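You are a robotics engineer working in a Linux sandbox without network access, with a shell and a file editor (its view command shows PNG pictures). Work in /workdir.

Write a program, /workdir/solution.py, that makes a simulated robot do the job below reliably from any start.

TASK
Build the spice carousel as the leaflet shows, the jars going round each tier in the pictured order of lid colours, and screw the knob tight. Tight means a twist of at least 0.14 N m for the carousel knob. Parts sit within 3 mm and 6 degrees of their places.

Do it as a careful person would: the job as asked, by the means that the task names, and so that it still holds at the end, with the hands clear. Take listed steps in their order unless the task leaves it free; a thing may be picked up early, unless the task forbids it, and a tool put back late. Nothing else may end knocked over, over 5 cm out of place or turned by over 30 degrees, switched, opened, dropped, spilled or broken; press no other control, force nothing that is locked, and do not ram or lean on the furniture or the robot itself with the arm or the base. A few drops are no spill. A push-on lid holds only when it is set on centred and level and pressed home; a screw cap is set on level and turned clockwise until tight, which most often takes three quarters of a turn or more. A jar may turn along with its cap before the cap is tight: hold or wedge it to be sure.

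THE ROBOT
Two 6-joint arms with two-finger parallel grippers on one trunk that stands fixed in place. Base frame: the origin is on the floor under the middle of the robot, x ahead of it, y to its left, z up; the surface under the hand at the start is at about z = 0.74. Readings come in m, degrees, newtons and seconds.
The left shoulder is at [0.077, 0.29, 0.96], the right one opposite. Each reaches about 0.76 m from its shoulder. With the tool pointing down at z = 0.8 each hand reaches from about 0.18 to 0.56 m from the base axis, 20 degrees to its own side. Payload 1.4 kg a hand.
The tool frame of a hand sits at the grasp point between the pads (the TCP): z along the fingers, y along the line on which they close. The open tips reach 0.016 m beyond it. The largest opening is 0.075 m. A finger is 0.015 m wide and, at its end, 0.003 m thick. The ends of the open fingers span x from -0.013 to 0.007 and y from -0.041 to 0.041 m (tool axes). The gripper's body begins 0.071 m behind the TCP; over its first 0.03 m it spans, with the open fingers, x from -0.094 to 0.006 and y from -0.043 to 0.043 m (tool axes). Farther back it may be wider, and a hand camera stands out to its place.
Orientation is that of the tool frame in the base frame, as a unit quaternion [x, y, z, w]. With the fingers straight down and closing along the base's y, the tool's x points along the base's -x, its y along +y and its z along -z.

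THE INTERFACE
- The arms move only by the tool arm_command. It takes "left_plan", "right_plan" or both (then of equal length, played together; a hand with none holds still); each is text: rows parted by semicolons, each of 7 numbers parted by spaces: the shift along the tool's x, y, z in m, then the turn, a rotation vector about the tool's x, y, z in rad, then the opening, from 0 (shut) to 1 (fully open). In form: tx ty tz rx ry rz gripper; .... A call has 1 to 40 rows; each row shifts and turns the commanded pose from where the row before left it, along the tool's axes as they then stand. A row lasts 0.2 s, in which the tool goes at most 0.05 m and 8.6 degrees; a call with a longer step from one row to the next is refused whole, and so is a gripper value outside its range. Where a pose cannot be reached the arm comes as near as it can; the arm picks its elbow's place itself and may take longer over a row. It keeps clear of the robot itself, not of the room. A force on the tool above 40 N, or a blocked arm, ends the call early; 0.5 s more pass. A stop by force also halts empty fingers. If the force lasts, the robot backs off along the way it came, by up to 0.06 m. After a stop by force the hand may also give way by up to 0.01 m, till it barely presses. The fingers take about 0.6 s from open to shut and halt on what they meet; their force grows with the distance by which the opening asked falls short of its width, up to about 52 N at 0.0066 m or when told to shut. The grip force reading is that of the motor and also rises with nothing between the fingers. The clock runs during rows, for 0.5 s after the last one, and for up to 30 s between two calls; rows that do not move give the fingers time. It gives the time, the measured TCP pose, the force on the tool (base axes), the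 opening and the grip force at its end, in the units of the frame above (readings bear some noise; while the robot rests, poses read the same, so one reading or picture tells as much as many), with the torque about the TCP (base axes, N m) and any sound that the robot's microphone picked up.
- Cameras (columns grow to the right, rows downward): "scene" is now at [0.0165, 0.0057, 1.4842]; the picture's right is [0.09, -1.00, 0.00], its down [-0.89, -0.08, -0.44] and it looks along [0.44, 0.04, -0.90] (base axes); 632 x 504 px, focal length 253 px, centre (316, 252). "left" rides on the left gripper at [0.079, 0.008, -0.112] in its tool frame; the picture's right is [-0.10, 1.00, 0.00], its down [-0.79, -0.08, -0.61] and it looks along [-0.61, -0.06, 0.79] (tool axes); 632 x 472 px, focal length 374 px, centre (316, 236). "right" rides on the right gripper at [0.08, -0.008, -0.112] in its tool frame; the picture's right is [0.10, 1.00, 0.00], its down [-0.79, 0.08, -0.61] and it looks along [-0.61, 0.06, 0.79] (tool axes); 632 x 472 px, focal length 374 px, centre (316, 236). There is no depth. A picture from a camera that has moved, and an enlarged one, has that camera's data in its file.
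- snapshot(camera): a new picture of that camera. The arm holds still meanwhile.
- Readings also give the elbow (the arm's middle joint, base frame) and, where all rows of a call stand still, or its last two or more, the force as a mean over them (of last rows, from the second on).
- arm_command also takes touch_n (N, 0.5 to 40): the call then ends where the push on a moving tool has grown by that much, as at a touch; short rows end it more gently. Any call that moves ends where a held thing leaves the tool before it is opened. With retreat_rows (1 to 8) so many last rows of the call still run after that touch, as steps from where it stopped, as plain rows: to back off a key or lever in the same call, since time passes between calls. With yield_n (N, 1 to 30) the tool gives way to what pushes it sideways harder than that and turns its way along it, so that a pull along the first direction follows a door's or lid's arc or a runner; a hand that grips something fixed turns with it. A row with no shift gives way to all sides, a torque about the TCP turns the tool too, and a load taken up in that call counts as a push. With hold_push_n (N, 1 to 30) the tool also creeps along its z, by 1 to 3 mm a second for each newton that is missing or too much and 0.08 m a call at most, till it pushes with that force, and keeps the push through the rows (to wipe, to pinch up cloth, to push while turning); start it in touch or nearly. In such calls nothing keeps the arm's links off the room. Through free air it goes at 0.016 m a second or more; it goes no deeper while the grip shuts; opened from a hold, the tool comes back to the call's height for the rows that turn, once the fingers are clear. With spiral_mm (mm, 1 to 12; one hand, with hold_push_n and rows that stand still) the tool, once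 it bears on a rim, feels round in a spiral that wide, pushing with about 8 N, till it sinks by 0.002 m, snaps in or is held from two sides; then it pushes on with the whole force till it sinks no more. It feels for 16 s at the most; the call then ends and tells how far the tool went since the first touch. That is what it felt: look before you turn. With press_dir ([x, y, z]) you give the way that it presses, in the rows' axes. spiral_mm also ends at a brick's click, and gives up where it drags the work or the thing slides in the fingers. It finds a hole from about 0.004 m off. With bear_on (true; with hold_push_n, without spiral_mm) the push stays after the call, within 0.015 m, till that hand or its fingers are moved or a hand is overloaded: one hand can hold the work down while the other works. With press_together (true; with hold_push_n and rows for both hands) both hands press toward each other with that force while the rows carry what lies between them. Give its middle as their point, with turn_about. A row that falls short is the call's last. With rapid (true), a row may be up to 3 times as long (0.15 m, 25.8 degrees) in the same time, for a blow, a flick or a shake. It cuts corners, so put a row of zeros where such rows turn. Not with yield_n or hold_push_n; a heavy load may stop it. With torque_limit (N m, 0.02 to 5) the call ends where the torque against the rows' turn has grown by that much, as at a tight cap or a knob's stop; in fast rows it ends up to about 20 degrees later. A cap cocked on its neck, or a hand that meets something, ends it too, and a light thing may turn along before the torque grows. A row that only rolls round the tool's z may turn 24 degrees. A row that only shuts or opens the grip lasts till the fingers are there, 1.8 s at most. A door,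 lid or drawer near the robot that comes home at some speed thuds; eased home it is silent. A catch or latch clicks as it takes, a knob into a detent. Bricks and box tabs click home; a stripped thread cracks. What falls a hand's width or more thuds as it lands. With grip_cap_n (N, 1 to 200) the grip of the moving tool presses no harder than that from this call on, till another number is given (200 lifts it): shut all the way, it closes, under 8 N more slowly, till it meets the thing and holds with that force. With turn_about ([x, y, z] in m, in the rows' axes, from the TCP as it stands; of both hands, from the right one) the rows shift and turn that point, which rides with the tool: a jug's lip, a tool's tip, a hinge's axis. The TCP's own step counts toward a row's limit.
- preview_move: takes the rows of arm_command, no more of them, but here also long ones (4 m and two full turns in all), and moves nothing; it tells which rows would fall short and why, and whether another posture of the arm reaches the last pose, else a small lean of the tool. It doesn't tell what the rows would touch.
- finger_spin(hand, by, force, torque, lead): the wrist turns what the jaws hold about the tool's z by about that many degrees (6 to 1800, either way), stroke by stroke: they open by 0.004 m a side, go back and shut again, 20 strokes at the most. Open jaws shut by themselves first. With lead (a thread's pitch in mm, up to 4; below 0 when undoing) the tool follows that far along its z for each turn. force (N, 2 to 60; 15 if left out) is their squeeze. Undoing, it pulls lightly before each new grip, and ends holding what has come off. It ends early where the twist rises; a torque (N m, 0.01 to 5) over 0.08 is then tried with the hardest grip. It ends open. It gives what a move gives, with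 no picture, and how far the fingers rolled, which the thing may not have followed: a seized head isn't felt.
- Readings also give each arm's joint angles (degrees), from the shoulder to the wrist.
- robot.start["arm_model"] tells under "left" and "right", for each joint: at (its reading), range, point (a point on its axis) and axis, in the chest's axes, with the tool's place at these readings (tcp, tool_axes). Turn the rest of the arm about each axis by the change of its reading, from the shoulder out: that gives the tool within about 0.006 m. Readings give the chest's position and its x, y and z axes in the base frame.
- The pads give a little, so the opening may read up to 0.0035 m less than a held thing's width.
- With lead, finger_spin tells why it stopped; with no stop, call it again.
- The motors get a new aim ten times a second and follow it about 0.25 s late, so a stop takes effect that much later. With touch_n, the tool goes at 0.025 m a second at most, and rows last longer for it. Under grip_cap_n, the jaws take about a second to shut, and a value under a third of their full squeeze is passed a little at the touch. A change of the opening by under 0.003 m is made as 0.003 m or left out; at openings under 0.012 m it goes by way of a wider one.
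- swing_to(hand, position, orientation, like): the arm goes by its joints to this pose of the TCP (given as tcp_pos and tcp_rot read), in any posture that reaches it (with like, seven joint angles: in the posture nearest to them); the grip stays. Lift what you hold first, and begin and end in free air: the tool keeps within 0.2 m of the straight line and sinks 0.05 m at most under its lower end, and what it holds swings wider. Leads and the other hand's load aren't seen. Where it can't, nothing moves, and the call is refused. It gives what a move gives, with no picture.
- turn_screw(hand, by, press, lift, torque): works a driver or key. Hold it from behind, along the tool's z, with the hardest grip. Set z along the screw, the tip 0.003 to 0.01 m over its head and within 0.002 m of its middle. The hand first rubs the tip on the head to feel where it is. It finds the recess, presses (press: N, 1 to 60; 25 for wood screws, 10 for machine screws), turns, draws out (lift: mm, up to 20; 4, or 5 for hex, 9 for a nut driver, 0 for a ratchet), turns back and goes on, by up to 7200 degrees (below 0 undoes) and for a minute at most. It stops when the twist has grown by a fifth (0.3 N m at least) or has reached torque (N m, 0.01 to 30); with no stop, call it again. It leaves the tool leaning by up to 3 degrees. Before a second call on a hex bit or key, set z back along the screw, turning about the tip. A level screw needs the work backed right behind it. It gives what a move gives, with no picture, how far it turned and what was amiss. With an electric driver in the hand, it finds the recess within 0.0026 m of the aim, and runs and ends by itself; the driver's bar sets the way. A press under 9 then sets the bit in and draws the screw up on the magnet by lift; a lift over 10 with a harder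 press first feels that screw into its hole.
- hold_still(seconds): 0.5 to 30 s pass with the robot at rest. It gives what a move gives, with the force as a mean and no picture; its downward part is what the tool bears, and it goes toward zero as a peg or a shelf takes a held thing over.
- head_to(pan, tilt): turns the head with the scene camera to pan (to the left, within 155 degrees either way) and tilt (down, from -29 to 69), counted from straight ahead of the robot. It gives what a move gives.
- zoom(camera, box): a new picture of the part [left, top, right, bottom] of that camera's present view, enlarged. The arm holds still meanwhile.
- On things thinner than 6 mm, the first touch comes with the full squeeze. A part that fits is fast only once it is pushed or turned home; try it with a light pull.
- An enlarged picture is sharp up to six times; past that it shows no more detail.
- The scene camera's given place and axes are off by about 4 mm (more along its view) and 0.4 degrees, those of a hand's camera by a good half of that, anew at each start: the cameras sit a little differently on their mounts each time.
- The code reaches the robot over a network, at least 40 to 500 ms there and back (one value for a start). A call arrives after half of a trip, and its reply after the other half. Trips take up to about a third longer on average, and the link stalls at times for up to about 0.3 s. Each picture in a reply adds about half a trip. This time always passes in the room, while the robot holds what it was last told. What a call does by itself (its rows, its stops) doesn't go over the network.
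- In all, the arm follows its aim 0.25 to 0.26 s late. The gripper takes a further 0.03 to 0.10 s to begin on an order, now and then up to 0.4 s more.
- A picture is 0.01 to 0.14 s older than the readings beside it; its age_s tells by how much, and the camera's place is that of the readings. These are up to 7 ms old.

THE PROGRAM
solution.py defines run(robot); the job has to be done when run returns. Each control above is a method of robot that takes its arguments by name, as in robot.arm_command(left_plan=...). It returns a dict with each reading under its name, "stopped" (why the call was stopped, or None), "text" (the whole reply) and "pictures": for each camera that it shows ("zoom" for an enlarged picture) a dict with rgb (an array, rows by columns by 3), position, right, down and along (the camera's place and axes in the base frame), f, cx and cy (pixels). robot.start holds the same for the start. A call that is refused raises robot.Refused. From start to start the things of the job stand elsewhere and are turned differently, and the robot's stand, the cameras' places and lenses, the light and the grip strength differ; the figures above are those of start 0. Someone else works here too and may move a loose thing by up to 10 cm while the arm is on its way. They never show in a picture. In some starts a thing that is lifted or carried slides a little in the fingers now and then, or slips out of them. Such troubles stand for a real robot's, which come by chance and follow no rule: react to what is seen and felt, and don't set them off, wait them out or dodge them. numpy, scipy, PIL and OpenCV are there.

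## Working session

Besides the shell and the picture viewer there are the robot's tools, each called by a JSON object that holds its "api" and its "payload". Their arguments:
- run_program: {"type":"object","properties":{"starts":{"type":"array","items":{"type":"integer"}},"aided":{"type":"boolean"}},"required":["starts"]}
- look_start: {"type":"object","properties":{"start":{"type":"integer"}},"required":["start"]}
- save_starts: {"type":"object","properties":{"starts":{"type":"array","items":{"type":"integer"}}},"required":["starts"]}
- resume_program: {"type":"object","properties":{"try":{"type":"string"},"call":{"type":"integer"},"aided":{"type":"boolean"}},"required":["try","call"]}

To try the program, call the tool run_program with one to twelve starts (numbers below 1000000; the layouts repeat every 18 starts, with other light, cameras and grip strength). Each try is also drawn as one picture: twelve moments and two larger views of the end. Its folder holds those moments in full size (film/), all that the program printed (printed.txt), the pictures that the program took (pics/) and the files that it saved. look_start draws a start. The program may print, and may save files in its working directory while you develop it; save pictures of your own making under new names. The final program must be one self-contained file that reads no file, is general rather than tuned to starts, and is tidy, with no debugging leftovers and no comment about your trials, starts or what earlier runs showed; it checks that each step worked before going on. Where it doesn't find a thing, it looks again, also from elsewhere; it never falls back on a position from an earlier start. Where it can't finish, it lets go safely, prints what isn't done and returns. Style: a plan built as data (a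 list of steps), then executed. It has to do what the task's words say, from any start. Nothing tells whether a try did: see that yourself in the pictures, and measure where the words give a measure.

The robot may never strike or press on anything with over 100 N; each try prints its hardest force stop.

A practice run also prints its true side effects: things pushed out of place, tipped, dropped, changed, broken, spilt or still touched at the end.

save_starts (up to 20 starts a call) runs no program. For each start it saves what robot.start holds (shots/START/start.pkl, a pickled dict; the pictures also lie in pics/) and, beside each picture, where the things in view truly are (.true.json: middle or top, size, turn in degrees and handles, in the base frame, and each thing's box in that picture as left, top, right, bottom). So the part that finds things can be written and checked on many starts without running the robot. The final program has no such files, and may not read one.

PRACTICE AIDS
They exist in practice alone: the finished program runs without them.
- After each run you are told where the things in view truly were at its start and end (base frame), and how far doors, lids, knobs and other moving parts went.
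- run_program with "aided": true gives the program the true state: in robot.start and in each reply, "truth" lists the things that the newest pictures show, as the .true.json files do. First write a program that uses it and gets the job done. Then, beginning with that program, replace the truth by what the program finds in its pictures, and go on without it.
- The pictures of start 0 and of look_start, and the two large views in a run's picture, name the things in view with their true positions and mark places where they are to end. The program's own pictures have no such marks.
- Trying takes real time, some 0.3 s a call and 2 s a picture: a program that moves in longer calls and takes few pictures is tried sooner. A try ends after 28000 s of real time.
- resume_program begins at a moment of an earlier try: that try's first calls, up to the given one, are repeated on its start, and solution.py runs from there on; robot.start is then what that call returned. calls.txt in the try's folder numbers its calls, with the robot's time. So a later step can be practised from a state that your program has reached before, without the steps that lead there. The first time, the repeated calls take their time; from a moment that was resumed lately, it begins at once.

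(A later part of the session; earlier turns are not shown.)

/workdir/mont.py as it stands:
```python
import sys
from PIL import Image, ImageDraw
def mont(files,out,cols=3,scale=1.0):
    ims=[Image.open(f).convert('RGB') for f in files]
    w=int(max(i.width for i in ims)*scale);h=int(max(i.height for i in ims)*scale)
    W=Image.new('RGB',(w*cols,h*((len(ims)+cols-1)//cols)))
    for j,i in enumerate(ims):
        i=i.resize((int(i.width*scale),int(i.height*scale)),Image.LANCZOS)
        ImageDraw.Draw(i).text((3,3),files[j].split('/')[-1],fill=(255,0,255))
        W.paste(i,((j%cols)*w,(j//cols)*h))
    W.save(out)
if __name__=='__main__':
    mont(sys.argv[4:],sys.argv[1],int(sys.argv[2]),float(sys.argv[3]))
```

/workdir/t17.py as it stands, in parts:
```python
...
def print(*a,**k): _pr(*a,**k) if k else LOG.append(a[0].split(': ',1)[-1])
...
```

```bash
cd /workdir; d=runs/025_start72; n=$(grep -n "FORCED DROP of knob" $d/dev.txt | cut -d: -f1); sed -n "$n,+95p" $d/dev.txt | grep -v "swing\|follow\|arm_command" | cut -c1-230 | head -60
```

```text
PRINT thread knob: FORCED DROP of knob from 43 mm
#354 view scene: turntable 0.97 turntable 0.91 pink 0.98 green 0.97 purple 0.95 grey 0.83 teal 0.96 blue 0.98 collar 0.99 orange 0.86 foot 0.86 | missing ['knob']
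      belief-truth foot [ 0.7  -3.03 -0.28] tilt 0.0/0 [0.38, -0.02, 0.834] -90.0
#354 search found [('knob', [316.0, 77.0], 'lying')] missing []
   choice knob left cost 0.73 tilt 10 head 12 lift 90 slant 0 at [316.28  76.61 751.8 ]
#357 view left: turntable 0.93 turntable 0.85 knob 0.92 purple 0.93 pink 0.84 orange 0.89 collar 0.98 foot 0.90 red 0.76 teal 0.95 grey 1.00 | missing []
      belief-truth foot [ 0.67 -3.07 -0.28] tilt 0.0/0 [0.38, -0.02, 0.834] -90.0
#358 view scene: turntable 0.97 turntable 0.90 grey 0.90 knob 0.89 purple 0.98 collar 1.00 orange 0.85 foot 0.89 | missing []
      belief-truth foot [ 0.69 -3.05 -0.28] tilt 0.0/0 [0.38, -0.02, 0.834] -90.0
#360 view left: turntable 0.95 knob 0.95 grey 0.92 purple 0.94 red 0.85 foot 0.98 orange 0.79 turntable 1.00 | missing []
      belief-truth foot [ 0.64 -3.1  -0.27] tilt 0.0/0 [0.38, -0.02, 0.834] -90.0
#363 view left: turntable 0.93 turntable 0.83 pink 0.97 purple 0.95 knob 0.97 orange 0.93 foot 0.92 collar 0.97 red 0.76 grey 0.97 | missing []
      belief-truth foot [ 0.65 -3.1  -0.27] tilt 0.0/0 [0.38, -0.02, 0.834] -90.0
   bring cost 0.47 tilt 87 head 10 lift 31 to [380.66 -23.12 921.23]
#364 view scene: turntable 0.96 turntable 0.90 green 0.97 teal 0.99 blue 1.00 collar 0.97 orange 0.90 foot 0.94 | missing []
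      belief-truth foot [ 0.66 -3.11 -0.27] tilt 0.0/0 [0.38, -0.02, 0.834] -90.0
#367 view left: knob 0.98 collar 1.00 turntable 1.00 foot 0.57 | missing []
      belief-truth foot [ 0.68 -3.12 -0.27] tilt 0.0/0 [0.38, -0.02, 0.834] -90.0
#369 view left: turntable 0.92 knob 0.96 collar 1.00 foot 0.82 | missing []
      belief-truth foot [ 0.68 -3.12 -0.27] tilt 0.0/0 [0.38, -0.02, 0.834] -90.0
#370 view scene: turntable 0.95 green 0.95 knob 0.95 turntable 0.92 teal 0.96 blue 0.98 pink 0.20 | missing []
      belief-truth foot [ 0.69 -3.11 -0.27] tilt 0.0/0 [0.38, -0.02, 0.834] -90.0
      settle left err [-0.03  0.22  0.02 -0.19  0.22 -0.01] mm [-0.36  0.53 -1.39] bias [-0.02  0.11  0.01 -0.1   0.11 -0.01]
#373 view left: turntable 0.92 knob 0.97 collar 1.00 foot 0.78 | missing []
      belief-truth foot [ 0.69 -3.12 -0.27] tilt 0.0/0 [0.38, -0.02, 0.834] -90.0
#374 view scene: turntable 0.96 green 0.95 turntable 0.90 knob 0.94 teal 0.96 blue 0.99 | missing []
      belief-truth foot [ 0.7  -3.13 -0.27] tilt 0.0/0 [0.38, -0.02, 0.834] -90.0
      settle left err [-0.   -0.96  0.03  1.78 -0.02  0.33] mm [-0.05 -0.19  3.13] bias [-0.02  0.11  0.01 -0.1   0.11 -0.01]
#379 view left: knob 0.96 turntable 0.91 collar 1.00 | missing []
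      belief-truth foot [ 0.87 -3.34 -0.27] tilt 0.0/0 [0.38, -0.02, 0.834] -90.0
=== state at call 379 ('tighten', 'knob') t=839 cpu=82
#384 view right: knob 0.33 turntable 0.95 pink 1.00 grey 0.78 | missing []
      belief-truth foot [ 0.26 -3.68 -0.27] tilt 0.0/0 [0.38, -0.02, 0.834] -90.0
      REALIGN tries 3
#386 view right: turntable 0.98 knob 0.17 collar 1.00 pink 1.00 | missing []
      belief-truth foot [ 0.19 -3.67 -0.27] tilt 0.0/0 [0.38, -0.02, 0.834] -90.0
PRINT tighten knob: the fingers did not close on the knob part
#392 view right: knob 0.29 turntable 0.96 pink 1.00 grey 0.77 | missing []
      belief-truth foot [ 0.24 -3.76 -0.27] tilt 0.0/0 [0.38, -0.02, 0.834] -90.0
      REALIGN tries 3
#394 view right: turntable 0.98 knob 0.17 collar 0.98 pink 1.00 | missing []
      belief-truth foot [ 0.23 -3.79 -0.27] tilt 0.0/0 [0.38, -0.02, 0.834] -90.0
PRINT tighten knob: the fingers did not close on the knob part
#400 view right: knob 0.32 turntable 0.96 pink 1.00 grey 0.70 | missing []
      belief-truth foot [ 0.33 -3.77 -0.27] tilt 0.0/0 [0.38, -0.02, 0.834] -90.0
```

```bash
cd /workdir; d=runs/025_start72; grep -A1 "^#37[5-9]\|^#38[0-3]" $d/dev.txt | cut -c1-220 | grep -v "^--\|belief"; python3 mont.py /tmp/m.png 3 0.55 $d/ov_0373.jpg $d/ov_0379.jpg $d/ov_0384.jpg && echo ok
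```

```text
#375 833.4s arm_command {'left_plan': 25, 'rapid': True} F[-0.4, 1.4, 2.7] T[0.08, 0.07, -0.07] w22.1 g30 
      settle left err [-0.   -0.96  0.03  1.78 -0.02  0.33] mm [-0.05 -0.19  3.13] bias [-0.02  0.11  0.01 -0.1   0.11 -0.01]
#376 835.3s arm_command {'left_plan': 5} F[-0.6, 1.1, 2.1] T[0.02, 0.06, -0.03] w22.1 g30 
      follow left q [ -66.57   38.35   35.91 -172.69   75.8    -8.8 ] err [ 0.01 -0.2  -0.04  1.12 -0.03  0.34] mm [ 0.06 -0.08 -0.64] fric [1.31 0.99 0.94 0.88 0.94 0.87]
#377 837.0s arm_command {'left_plan': 3} F[0.4, 1.4, 1.2] T[0.1, 0.07, 0.0] w32.0 g0 
#378 839.3s arm_command {'left_plan': 7} F[1.6, -2.0, -4.0] T[-0.01, 0.08, 0.01] w31.0 g46 
      follow left q [ -66.58   32.9    35.73 -165.11   75.81   -9.5 ] err [ 0.    0.82 -0.07  1.11 -0.01 -0.14] mm [-0.16  0.5  -7.59] fric [1.31 1.08 0.94 0.75 0.94 0.87]
#379 view left: knob 0.96 turntable 0.91 collar 1.00 | missing []
#380 849.0s arm_command {'left_plan': 34} F[0.7, -0.3, -0.3] T[-0.01, -0.02, 0.0] w32.0 g0 {'heard': 'thud, thud'}
      follow left q [ 49.96 -11.7   11.83  -7.53  -0.01   0.2 ] err [-0.04  0.3  -0.17  0.47 -0.01  0.2 ] mm [-0.46 -1.02 -0.19] fric [1.32 1.08 0.94 0.75 0.94 0.87]
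#381 850.1s swing_to {'hand': 'left'} F[0.7, 0.3, -0.3] T[0.02, -0.03, -0.02] w32.0 g0 
#382 857.5s arm_command {'right_plan': 32} F[-0.5, 0.1, -1.1] T[0.02, 0.0, -0.03] w49.0 g0 
      follow right q [ 29.95  22.3  -19.53 -20.11  40.29  63.72] err [-0.01  0.03 -0.31 -0.06 -0.06 -0.03] mm [1.17 0.39 1.31] fric [1.08 0.98 0.84 1.02 0.96 1.1 ]
#383 858.5s swing_to {'hand': 'right'} F[-2.0, 0.0, -1.1] T[0.02, -0.02, -0.02] w49.0 g0 
#384 view right: knob 0.33 turntable 0.95 pink 1.00 grey 0.78 | missing []
ok
```

View /tmp/m.png

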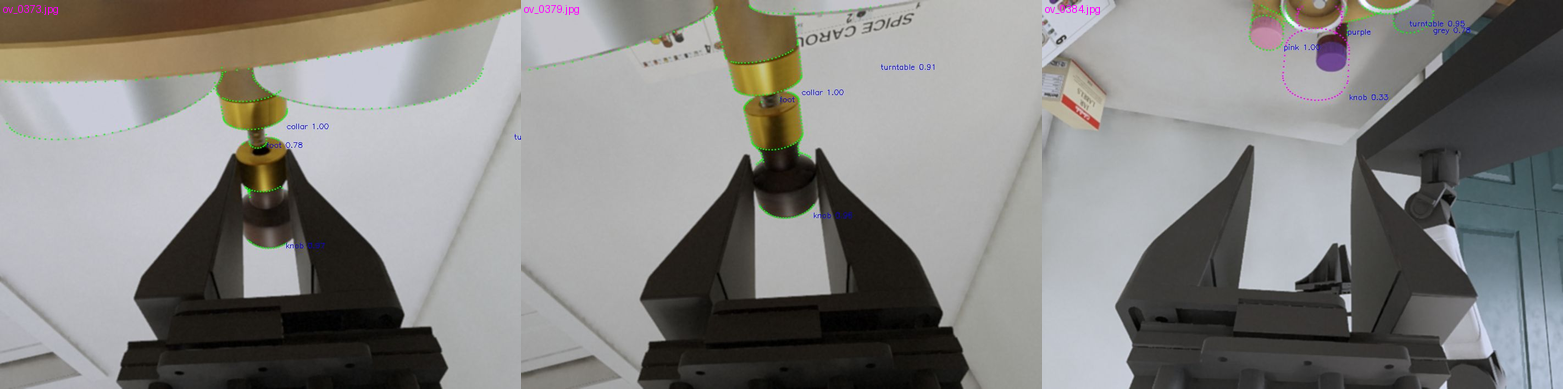

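```bash
cd /workdir; grep "search found" runs/025_start75/dev.txt | tail -1; ls runs/025_start75/state* | tail -1; grep "search found" runs/025_start86/dev.txt | cut -c1-120| head -12 | tail -11;  d=runs/025_start86; ls $d | grep "s.jpg" | head -4; python3 - <<'EOF'
import cv2,glob
a=cv2.imread(sorted(glob.glob('/workdir/runs/025_start75/ov_*s.jpg'))[-1]);f=sorted(glob.glob('/workdir/runs/025_start86/ov_*s.jpg'));b=cv2.imread(f[2]);print(f[2],a.shape,b.shape)
cv2.imwrite('/tmp/a.png',a[150:750,800:1600]);cv2.imwrite('/tmp/b.png',b[400:1000,600:1400] if b.shape[1]>2000 else b)
EOF
python3 mont.py /tmp/m.png 2 0.9 /tmp/a.png /tmp/b.png && echo ok
```

```text
#289 search found [('spacer', [181.0, 115.0], 'lying')] missing []
runs/025_start75/state_0265.pkl
#50 search found [] missing ['collar']
#53 search found [] missing ['collar']
#56 search found [] missing ['collar']
#59 search found [] missing ['collar']
#62 search found [] missing ['collar']
#65 search found [] missing ['collar']
#70 search found [] missing ['collar']
#73 search found [] missing ['collar']
#76 search found [] missing ['collar']
#79 search found [] missing ['collar']
#82 search found [] missing ['collar']
ov_0015s.jpg
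ov_0050s.jpg
ov_0053s.jpg
ov_0056s.jpg
/workdir/runs/025_start86/ov_0053s.jpg (708, 948, 3) (708, 948, 3)
ok
```

```bash
cd /workdir && wc -l prog/* && cat prog/00_head.py prog/20_shapes.py prog/30_world.py
```

```text
   37 prog/00_head.py
  149 prog/10_geometry.py
  209 prog/20_shapes.py
  207 prog/30_world.py
  274 prog/40_vision.py
  154 prog/45_scene.py
  127 prog/50_planning.py
  167 prog/60_arm.py
  604 prog/70_skills.py
   13 prog/80_run.py
 1941 total
"""Build the spice carousel of the leaflet.

The scene camera finds the parts. Each later picture refines one joint estimate of the parts'
poses, the cameras' mounts and the arms' own errors, by fitting the parts' outlines to its edges.
Every grip is chosen against a model of all that stands around, and every step is looked at
before the next one begins. Lengths are in metres and angles in radians, unless noted.
"""
from collections import namedtuple
from functools import partial
from itertools import islice

import cv2
import numpy as np
from scipy.linalg import block_diag
from scipy.ndimage import maximum_filter
from scipy.optimize import linear_sum_assignment
from scipy.spatial import ConvexHull
from scipy.spatial.transform import Rotation

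# The jars are named by their lids, and go round each tier clockwise as seen from above.
LOWER = ("white", "black", "brown", "yellow", "orange", "red")
UPPER = ("grey", "pink", "purple", "blue", "teal", "green")

PLAN = [
    ("make_room", "carousel"),
    ("thread", "collar"),
    ("thread", "turntable"),
    *[("load", lid) for lid in LOWER],
    ("inspect", "lower tier"),
    ("thread", "spacer"),
    ("thread", "turntable"),
    ("thread", "collar"),
    ("thread", "knob"),
    ("tighten", "knob"),
    *[("load", lid) for lid in UPPER],
    ("inspect", "upper tier"),
]

# ---------------------------------------------------------------------------- the parts

TABLE = 0.74
RINGS = 57 * MM * circle(6) * (1, -1, 1)  # a turntable's jar rings, clockwise from above
RING_FLOOR, RING_DEPTH = 5.5 * MM, 12 * MM
POST_TOP, FOOT_TOP = 187 * MM, 18 * MM
THREAD_START, PITCH = 181 * MM, 1.25 * MM  # where the knob rests before it is turned

# Colours are relative to the table's, which evens out light and camera.
LIDS = {
    "white": (1.2, 1.24, 1.3), "black": (0.28, 0.27, 0.28), "brown": (0.65, 0.42, 0.32),
    "yellow": (1.2, 1.1, 0.22), "orange": (1.22, 0.71, 0.24), "red": (0.93, 0.26, 0.25),
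    "grey": (0.8, 0.84, 0.93), "pink": (1.2, 0.8, 1.0), "purple": (0.61, 0.37, 0.88),
    "blue": (0.3, 0.51, 1.04), "teal": (0.23, 0.87, 0.92), "green": (0.35, 0.78, 0.38),
}
SPICES = {
    "white": (0.85, 0.79, 0.65), "black": (0.29, 0.26, 0.23), "brown": (0.54, 0.39, 0.19),
    "yellow": (0.83, 0.61, 0.16), "orange": (0.7, 0.3, 0.19), "red": (0.47, 0.19, 0.16),
    "grey": (0.48, 0.49, 0.36), "pink": (0.76, 0.64, 0.36), "purple": (0.3, 0.17, 0.17),
    "blue": (0.44, 0.45, 0.31), "teal": (0.3, 0.39, 0.23), "green": (0.38, 0.4, 0.22),
}
BRASS, OAK, WALNUT, IRON = (0.9, 0.66, 0.18), (0.75, 0.56, 0.3), (0.4, 0.27, 0.22), (0.25, 0.25, 0.26)
COLOURS = {"foot": [IRON], "turntable": [OAK], "collar": [BRASS], "spacer": [IRON], "knob": [WALNUT, BRASS],
           **{lid: [LIDS[lid], SPICES[lid]] for lid in LIDS}}  # of the top, and of the lower flank

Profile = namedtuple("Profile", "points creases axis_at")


def profile(points, creases=(), axis_at=(0, 0, 0)):
    """A turned surface from (radius, height) in mm; creases are corners that show from any side."""
    return Profile(np.array(points) * MM, creases, np.array(axis_at))


def rod(radius, bottom, top, axis_at=(0, 0, 0)):
    return np.r_[axis_at + bottom * MM * Z, axis_at + top * MM * Z, radius * MM]


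class Shape:
    """A kind of part, standing on its origin; its measures are given in mm.

    face: height, an inner and the outer radius of the disc by which it is spotted from above
    grip: its width where it is held; tips: how far above its underside the fingers may end; weight: in N
    bands: bottom, top and radius of the stretches of its flank that have the part's colours
    """

    def __init__(self, profiles, rods, face, grip=0, tips=(), weight=0.4, bands=()):
        self.profiles, self.rods, self.weight = profiles, Rods(rods), weight
        self.face, self.grip, self.tips, self.bands = (np.array(x) * MM for x in (face, grip, tips, bands))
        self.skin = self.rods.skin()
        self.height = max(part.points[:, 1].max() for part in profiles)
        self.radius = max(part.points[:, 0].max() for part in profiles)
        self.middle = outer([self.height / 2], Z)

    def width(self, held):
        """How far it keeps the fingers apart at a pose in the tool's frame."""
        if abs(held[1, 2]) > 0.7:
            return self.height
        level = carry(inverse(held), PAD[None])[0, 2]
        return 2 * self.bands[-1, 2] if len(self.bands) and level < self.height / 3 else self.grip

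    def lying(self):
        """Its pose on its side about its middle, with the top towards +x."""
        (top, _, wide), (_, _, narrow) = self.bands[[0, -1]]
        return pose(narrow * Z - self.height / 2 * X, np.arccos((wide - narrow) / top) * Y)

    def outline(self, eye, step):
        """Points and tangents of the edges that it shows to an eye, all in its own frame."""
        points, tangents = [], []
        for corners, creases, axis_at in self.profiles:
            view = eye - axis_at
            runs = np.diff(corners, axis=0)
            level = runs[:, 1] * corners[:-1, 0] + runs[:, 0] * (view[2] - corners[:-1, 1])
            for i in range(1, len(runs)):
                radius, height = corners[i]
                around = circle(4 + int(2 * np.pi * radius / step))
                before, after = (runs[j, 1] * (around @ view) > level[j] for j in (i - 1, i))
                convex = runs[i - 1, 0] * runs[i, 1] > runs[i - 1, 1] * runs[i, 0]
                around = around[before | after if i in creases else (before != after) & convex]
                points.append(axis_at + radius * around + height * Z)
                tangents.append(np.cross(Z, around))
            away = norm(view[:2])
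            for j in np.flatnonzero(abs(level) < runs[:, 1] * away):
                count = round(norm(runs[j]) * away / norm(view) / step)
                radius, height = (corners[j] + outer((np.arange(count) + 0.5) / max(count, 1), runs[j])).T
                for sign in (1, -1):
                    angle = bearing(view) + sign * np.arccos(level[j] / (runs[j, 1] * away))
                    out = np.cos(angle) * X + np.sin(angle) * Y
                    points.append(axis_at + outer(radius, out) + outer(height, Z))
                    tangents.append(np.tile((runs[j, 0] * out + runs[j, 1] * Z) / norm(runs[j]), (count, 1)))
        return np.vstack(points), np.vstack(tangents)


SHAPES = {
    "jar": Shape(
        [profile([(0, 0), (17, 0), (19, 1.5), (19, 49), (17.5, 52), (19.6, 52), (19.6, 66.8), (18.4, 68), (0, 68)])],
        [rod(18.5, 1, 49), rod(19.1, 52.5, 67)], face=(68, 15, 19.5), grip=39.2, tips=(42, 18), weight=0.95,
        bands=[(54, 64, 19.6), (5, 43, 19)]),
    "collar": Shape(
        [profile([(5.5, 0), (13.1, 0), (13.8, 0.7), (13.8, 11.3), (13.1, 12), (6.7, 12), (5.5, 10.8), (5.5, 0)])],
        [rod(13.3, 0.5, 10.3)], face=(12, 10, 13.8), grip=27.6, tips=(2.5,)),
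    "spacer": Shape(
        [profile([(5.4, 0), (10.5, 0), (11.9, 1.2), (11.9, 48.8), (10.5, 50), (6.7, 50), (5.4, 48.8), (5.4, 0)])],
        [rod(11.4, 1, 48.3)], face=(50, 9, 11.9), grip=23.8, tips=(30, 10), bands=[(4, 46, 11.9)]),
    "foot": Shape(
        [profile([(0, 0), (74, 0), (75.7, 2.8), (75.7, 8), (74.7, 9), (5, 9)]),
         profile([(5, 18), (5, 170), (4, 171), (4, 186), (3, 187), (0, 187)])],
        [rod(74.7, 2, 8.5), rod(14, 8.5, 17), rod(4.6, 17, 170), rod(3.5, 170, 186.4)], face=(9, 68, 75.7)),
    "turntable": Shape(
        [profile([(5.5, 0), (84.3, 0), (85, 0.7), (85, 4.6), (84.3, 5.3), (14, 5.3)]),
         profile([(14, 5.3), (14, 39.5), (13.5, 40), (5.5, 40), (5.5, 5.3)], creases=(3,))]
        + [profile([(24.8, 16), (24.8, 17.6), (20.8, 17), (20.8, 16)], (1, 2), ring) for ring in RINGS],
        [rod(84.2, 0.5, 4.8), rod(13.5, 5, 39.3)] + [rod(24.3, 5, 16.4, ring) for ring in RINGS],
        face=(5, 79, 85), grip=28, tips=(20,), weight=1.7),
    "knob": Shape(
        [profile([(0, 0), (11.2, 0), (11.8, 0.6), (11.8, 16), (8.9, 22.5), (8.7, 29), (16.3, 35.5),
                  (16.3, 51.5), (14.8, 54.5), (9, 57.3), (0, 58)], creases=(3,))],
        [rod(11.3, 0.5, 15.5), rod(8.2, 15.5, 36), rod(15.8, 36, 51.5), rod(12, 51.5, 55.5)],
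        face=(56, 10, 16.3), grip=32.6, tips=(33,), bands=[(36, 50, 16.3), (3, 13, 11.8)]),
}

# The leaflet's board about the middle of its lower edge, and some of its drawings (y, z, colour).
LEAN = pose(turn=30.7 * DEG * Y)
LEAFLET = Block.around(np.vstack([carry(LEAN, grid((0, 0.01), (-0.215, 0.215), (0, 0.303))),
                                  grid((0.17,), (-0.215, 0.215), (0,))]))
DRAWINGS = [(0.154, 0.207, IRON), (0.052, 0.2, (0.75, 0.75, 0.78)), (-0.05, 0.222, OAK),
            (-0.126, 0.068, LIDS["purple"]), (-0.146, 0.056, LIDS["blue"]), (-0.146, 0.033, LIDS["teal"]),
            (-0.126, 0.022, LIDS["green"]), (-0.106, 0.033, LIDS["grey"]), (-0.106, 0.056, LIDS["pink"])]


# ---------------------------------------------------------------------------- the robot

SIDES = {"left": 1, "right": -1}
LINKS = np.array([(0, 0, 0), (0.02, 0, 0), (0, 0, 0.264), (0.245, 0, 0.06), (0, 0, -0.074), (0, 0, 0)])
AXES = np.array([Z, Y, Y, Y, X, Z])
FLANGE = pose((-0.044, 0, -0.1663), np.pi * Y)
LOWEST = np.array([-148, -88, -64, -178, -88, -118]) * DEG  # the elbow is kept from stretching fully
HIGHEST = np.array([148, 118, 85, -2, 88, 118]) * DEG
MASSES = np.array([0, 1.2, 1.0, 0.8, 0, 0.9])
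MASS_CENTRES = np.array([(0, 0, 0), (0, 0, 0.13), (0.12, 0, 0.03), (0, 0, -0.04), (0, 0, 0), (0, 0, -0.06)])
LIMBS = ((1, 2, 0.05), (2, 3, 0.055), (3, 4, 0.06))  # from joint, to joint, radius
FULL_OPENING = 75 * MM
ROOM = 0.57  # how far the arms may go to either side, unless parts stand farther out
PLATE = Block.around(grid((-0.12, 0.164), (-0.43, 0.43), (0.79, 0.862)))
PLATE_EDGE = np.array([[(0.1626, -0.25, 0.86), (0.1626, 0.25, 0.86)]])
PLINTHS = Rods([(0.06, y, 0.85, 0.06, y, 1.0, 0.06) for y in (-0.3, 0.3)] + [(-0.03, 0, 0.85, -0.03, 0, 1.5, 0.045)])

# Corners of the right gripper's convex pieces in the tool frame, shut.
PAD = 8 * MM * Z  # the point between the pads that goes on a part's axis
FINGER = [np.vstack([grid((-9, 7), (0, 3), (16,)), grid((-47, 7), (0, 22), (-48,))]) * MM,
          np.vstack([grid((-47, 7), (0, 22), (-48,)), grid((-94, 7), (0, 26), (-60, -72))]) * MM]
FINGER_EDGES = np.array([[(6.9, 2.6, 12), (6.9, 6.1, -8)], [(6.9, 7.4, -14), (6.9, 20, -44)],
                         [(-18.2, 0.3, 0), (-48.1, 1.7, -36)]]) * MM
PALM = [grid((-94, 7), (-43, 43), (-63, -101)) * MM, grid((-76, -12), (-32, 32), (-101, -170)) * MM]
CAMERA = [grid((70, 100), (-21, 6), (-108, -135)) * MM, grid((-12, 70), (-16, 10), (-116, -128)) * MM]


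def chain(base, joints):
    """The frames of the six joints and of the tool."""
    frames = [base]
    for link, axis, angle in zip(LINKS, AXES, np.moveaxis(joints, -1, 0)):
        frames.append(frames[-1] @ pose(link, outer(angle, axis)))
    return np.stack(frames[1:] + [frames[-1] @ FLANGE], -3)


def joint_axes(frames):
    return np.einsum("...jab,jb->...ja", frames[..., :6, :3, :3], AXES)


def joint_twists(frames, point):
    """How the tool moves with each joint, as columns (velocity at a point, turn)."""
    axes = joint_axes(frames)
    return np.concatenate([np.cross(axes, point - place_of(frames[..., :6, :, :])), axes], -1).swapaxes(-1, -2)


def gravity_torques(frames):
    centres = carry(frames[..., :6, :, :], MASS_CENTRES[:, None])[..., 0, :]
    beyond = np.triu(np.ones((6, 6))) * MASSES
    moments = beyond @ centres - beyond.sum(1)[:, None] * place_of(frames[..., :6, :, :])
    return (np.cross(moments, -9.8 * Z) * joint_axes(frames)).sum(-1)


def solve_joints(base, tool):
    """The joints that put the tool at a pose; NaN where it is out of reach."""
    wrist = inverse(base) @ tool @ inverse(FLANGE)
    x, y, z = np.moveaxis(place_of(wrist), -1, 0)
    swing = np.arctan2(y, x)
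    local = pose(turn=outer(-swing, Z)) @ wrist
    pitch = np.arctan2(local[..., 0, 2], local[..., 2, 2])
    out = np.hypot(x, y) - LINKS[1, 0] - LINKS[4, 2] * np.sin(pitch)
    up = z - LINKS[4, 2] * np.cos(pitch)
    upper, fore = norm(LINKS[2:4], axis=1)
    cosine = (out**2 + up**2 - upper**2 - fore**2) / (2 * upper * fore)
    bend = np.arccos(np.where(abs(cosine) < 1, cosine, np.nan))
    shoulder = np.arctan2(out, up) - np.arctan2(fore * np.sin(bend), upper + fore * cosine)
    elbow = bend - np.arctan2(LINKS[3, 0], LINKS[3, 2])
    return np.stack([swing, shoulder, elbow, pitch - shoulder - elbow, -np.arcsin(local[..., 1, 2]),
                     np.arctan2(local[..., 1, 0], local[..., 1, 1])], -1)


def slack(joints):
    """How far the nearest joint is from its limit; negative where there is no such posture."""
    return np.nan_to_num(np.minimum(joints - LOWEST, HIGHEST - joints), nan=-1).min(-1)


def tool_turn(heading, tilt):
    """The tool pointing down, its camera behind it as seen along the heading, then tilted ahead."""
    return pose(turn=outer(heading, Z)) @ pose(turn=outer(np.pi - tilt, Y))


# ---------------------------------------------------------------------------- what is believed

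def spread(shift, turn):
    """Standard deviations of a pose from mm and degrees, each one number or three."""
    return np.r_[np.broadcast_to(shift, 3) * MM, np.broadcast_to(turn, 3) * DEG]


class Belief:
    """A Kalman filter over the errors of all poses."""

    def __init__(self):
        self.mean, self.cov = np.zeros(0), np.zeros((0, 0))

    def add(self, deviations):
        slots = len(self.mean) + np.arange(len(deviations))
        self.mean = np.r_[self.mean, 0 * deviations]
        self.cov = block_diag(self.cov, np.diag(deviations**2))
        return slots

    def forget(self, slots, deviations):
        self.mean[slots] = self.cov[slots] = self.cov[:, slots] = 0
        self.loosen(slots, deviations)

    def loosen(self, slots, deviations):
        self.cov[slots, slots] += deviations**2

    def pin(self, slots):
        """Take some states as they stand for true from now on."""
        self.update(np.eye(len(self.mean))[slots], np.eye(len(slots)) * 1e12, np.zeros(len(slots)))

    def update(self, motion, weight, pull, share=1):
        """Take in a measurement of motion @ state, in information form; only a share of it lessens the doubt."""
        mixed = self.cov @ motion.T
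        self.mean = self.mean + mixed @ np.linalg.solve(np.eye(6) + weight @ motion @ mixed, pull)
        cov = self.cov - mixed @ np.linalg.solve(np.eye(6) + share * weight @ motion @ mixed, share * weight @ mixed.T)
        self.cov = (cov + cov.T) / 2


class Body:
    """Something with an uncertain pose on its parent; without a parent, in the base frame."""

    def __init__(self, belief, parent, local, deviations):
        self.belief, self.parent, self.rest = belief, parent, local
        self.slots = belief.add(deviations)

    def attach(self, parent, local, deviations):
        self.parent, self.rest = parent, local
        self.belief.forget(self.slots, deviations)

    def loosen(self, deviations):
        self.belief.loosen(self.slots, deviations)

    def local(self):
        return twisted(self.rest, self.belief.mean[self.slots])

    def pose(self):
        return self.parent.pose() @ self.local() if self.parent else self.local()

    def motion(self):
        """How it moves with each state, as columns (velocity at the base's origin, turn)."""
        columns = self.parent.motion() if self.parent else np.zeros((6, len(self.belief.mean)))
        axes = self.parent.pose()[:3, :3] if self.parent else np.eye(3)
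        columns[:3, self.slots[:3]] = columns[3:, self.slots[3:]] = axes
        columns[:3, self.slots[3:]] = np.cross(place_of(self.pose()), axes.T).T
        return columns


def motion_at(point, columns):
    """The same columns with the velocity taken at a point."""
    return np.vstack([columns[:3] + np.cross(columns[3:].T, point).T, columns[3:]])


ON_TABLE = spread((20, 20, 0.1), (0.02, 0.02, 20))


class Part(Body):
    """A part of the carousel; it is known once a picture has shown where it is."""

    def __init__(self, belief, name):
        super().__init__(belief, None, pose(), ON_TABLE)
        self.name, self.known = name, False
        self.shape = SHAPES["jar" if name in LIDS else name]
        self.colours, self.size = np.array(COLOURS[name]), self.shape.radius

    def rods(self):
        return self.shape.rods.moved(self.pose())

    def middle(self):
        return carry(self.pose(), self.shape.middle)

    def width(self):
        """How far it keeps the fingers apart that hold it."""
        return self.shape.width(self.local())

    def upright(self):
        return self.pose()[2, 2] > 0.7

    def outline(self, view, frame):
        """Points and tangents of the edges that a view would show of the part at a pose."""
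        eye = place_of(inverse(frame) @ view.frame)
        points, tangents = self.shape.outline(eye, max(4 * norm(eye) / view.focal, 1.5 * MM))
        shown = view.shows(carry(frame, points), self)
        shown[shown] = ~self.shape.rods.hides(points[shown], eye, 0)
        return carry(frame, points[shown]), tangents[shown] @ frame[:3, :3].T


class Marks(Body):
    """Straight edges of the robot itself, which tell how a camera sits."""

    def __init__(self, belief, parent, lines):
        middle = lines.mean((0, 1))
        super().__init__(belief, parent, pose(middle), np.zeros(6))
        self.size = abs(lines - middle).max()
        self.points = np.linspace(lines[:, 0], lines[:, 1], 20).reshape(-1, 3) - middle
        self.tangents = np.tile(lines[:, 1] - lines[:, 0], (20, 1))

    def outline(self, view, frame):
        return carry(frame, self.points), self.tangents @ frame[:3, :3].T


class Hand:
    """An arm's true posture: its motors' readings plus offsets, sag under load and play.

    Its stand is a little off, too, which tells less and less as the arm stretches.
    """

    STAND = spread((14, 9, 3), 0.7)
    OFFSETS = np.array([1, 1, 1, 2.5, 2, 3]) * DEG
    SAG = np.array([0, 0.05, 0.07, 0.4, 0.5, 0]) * DEG  # for each N m
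    PLAY = np.array([0.12, 0.06, 0.06, 0.1, 0.12, 0.12]) * DEG
    STAND_LIMIT = 7.7 * DEG  # the most that the stand's error amounts to in any joint

    def __init__(self, belief, side):
        self.belief, self.side, self.sign = belief, side, SIDES[side]
        self.base = pose((0.06, 0.3 * self.sign, 0.96))
        self.slots = belief.add(np.r_[self.STAND, self.OFFSETS, self.SAG, self.PLAY])
        self.stand, self.offsets, _, self.play = np.split(self.slots, 4)
        self.joints, self.opening = np.zeros(6), FULL_OPENING
        edges = FINGER_EDGES + FULL_OPENING / 2 * Y
        self.fingers = Marks(belief, self, np.vstack([edges, edges * (1, -1, 1)]))
        pieces = [(corners * (1, side, 1), side) for corners in FINGER for side in (1, -1)]
        pieces += [(corners * (1, -self.sign, 1), 0) for corners in PALM + CAMERA]
        self.pieces = [(Block.around(corners), hull_skin(corners), side) for corners, side in pieces]
        self.latest = (None, None)

    def unlearn(self):
        self.belief.loosen(self.slots, np.r_[self.STAND, self.OFFSETS, self.SAG, self.PLAY] / 4)

    def errors(self, joints, change=0):
        """The true base at some readings, and what has to be added to these."""
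        stand, offsets, sag, play = np.split(self.belief.mean[self.slots] + change, 4, -1)
        offsets = offsets + play + sag * gravity_torques(chain(self.base, joints))
        slopes = joint_twists(chain(self.base, joints + offsets), place_of(self.base))
        amount = abs(inverse(slopes) @ stand[..., None]).max(-2)
        return twisted(self.base, stand / np.maximum(amount / self.STAND_LIMIT, 1)), offsets

    def frames(self, joints, change=0):
        base, offsets = self.errors(joints, change)
        return chain(base, joints + offsets)

    def solve(self, tool):
        """The readings at which the tool truly is at a pose; NaN where it is out of reach."""
        mean = self.belief.mean
        joints = solve_joints(twisted(self.base, mean[self.stand]), tool) - mean[self.offsets]
        for _ in range(3):
            base, offsets = self.errors(np.nan_to_num(joints))
            joints = np.where(np.isnan(joints), np.nan, solve_joints(base, tool) - offsets)
        return joints

    def tools(self):
        """The tool's pose, and then the same with each of the arm's errors changed a little."""
        key = np.r_[self.joints, self.belief.mean[self.slots]].tobytes()
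        if key != self.latest[0]:
            self.latest = key, self.frames(self.joints, 1e-6 * np.eye(25, 24, -1))[:, 6]
        return self.latest[1]

    def pose(self):
        return self.tools()[0]

    def motion(self):
        columns, steps = np.zeros((6, len(self.belief.mean))), self.tools()[1:] @ inverse(self.pose())
        columns[:, self.slots] = np.c_[place_of(steps), turn_of(steps)].T / 1e-6
        return columns

    def blocks(self):
        """The gripper's pieces where they are now; the last two are the camera and its stalk."""
        tool = self.pose()
        return [block.moved(tool @ pose(side * self.opening / 2 * Y)) for block, _, side in self.pieces]

    def limbs(self):
        places = place_of(self.frames(self.joints))
        return Rods([np.r_[places[a], places[b], radius] for a, b, radius in LIMBS])

    def skin(self, opening):
        """Points on the gripper, with the fingers at one opening or at each of several."""
        return np.vstack([points + shift * Y for _, points, side in self.pieces
                          for shift in np.unique(side * np.asarray(opening) / 2)])

    def keep_out(self, joints, skin):
        """How far the gripper is from the zone round the plate that the controller shuns, and which way is out."""
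        points = carry(chain(self.base, joints)[6], skin)
        margins = np.interp(skin[:, 2:], np.array([-80, -72, -45, -30]) * MM, np.array([3, 10, 10, 7]) * MM)
        heights = points @ PLATE.planes[:, :3].T + PLATE.planes[:, 3] - margins
        nearest = heights[heights.max(1).argmin()]
        return nearest.max(), PLATE.planes[nearest.argmax(), :3]
```

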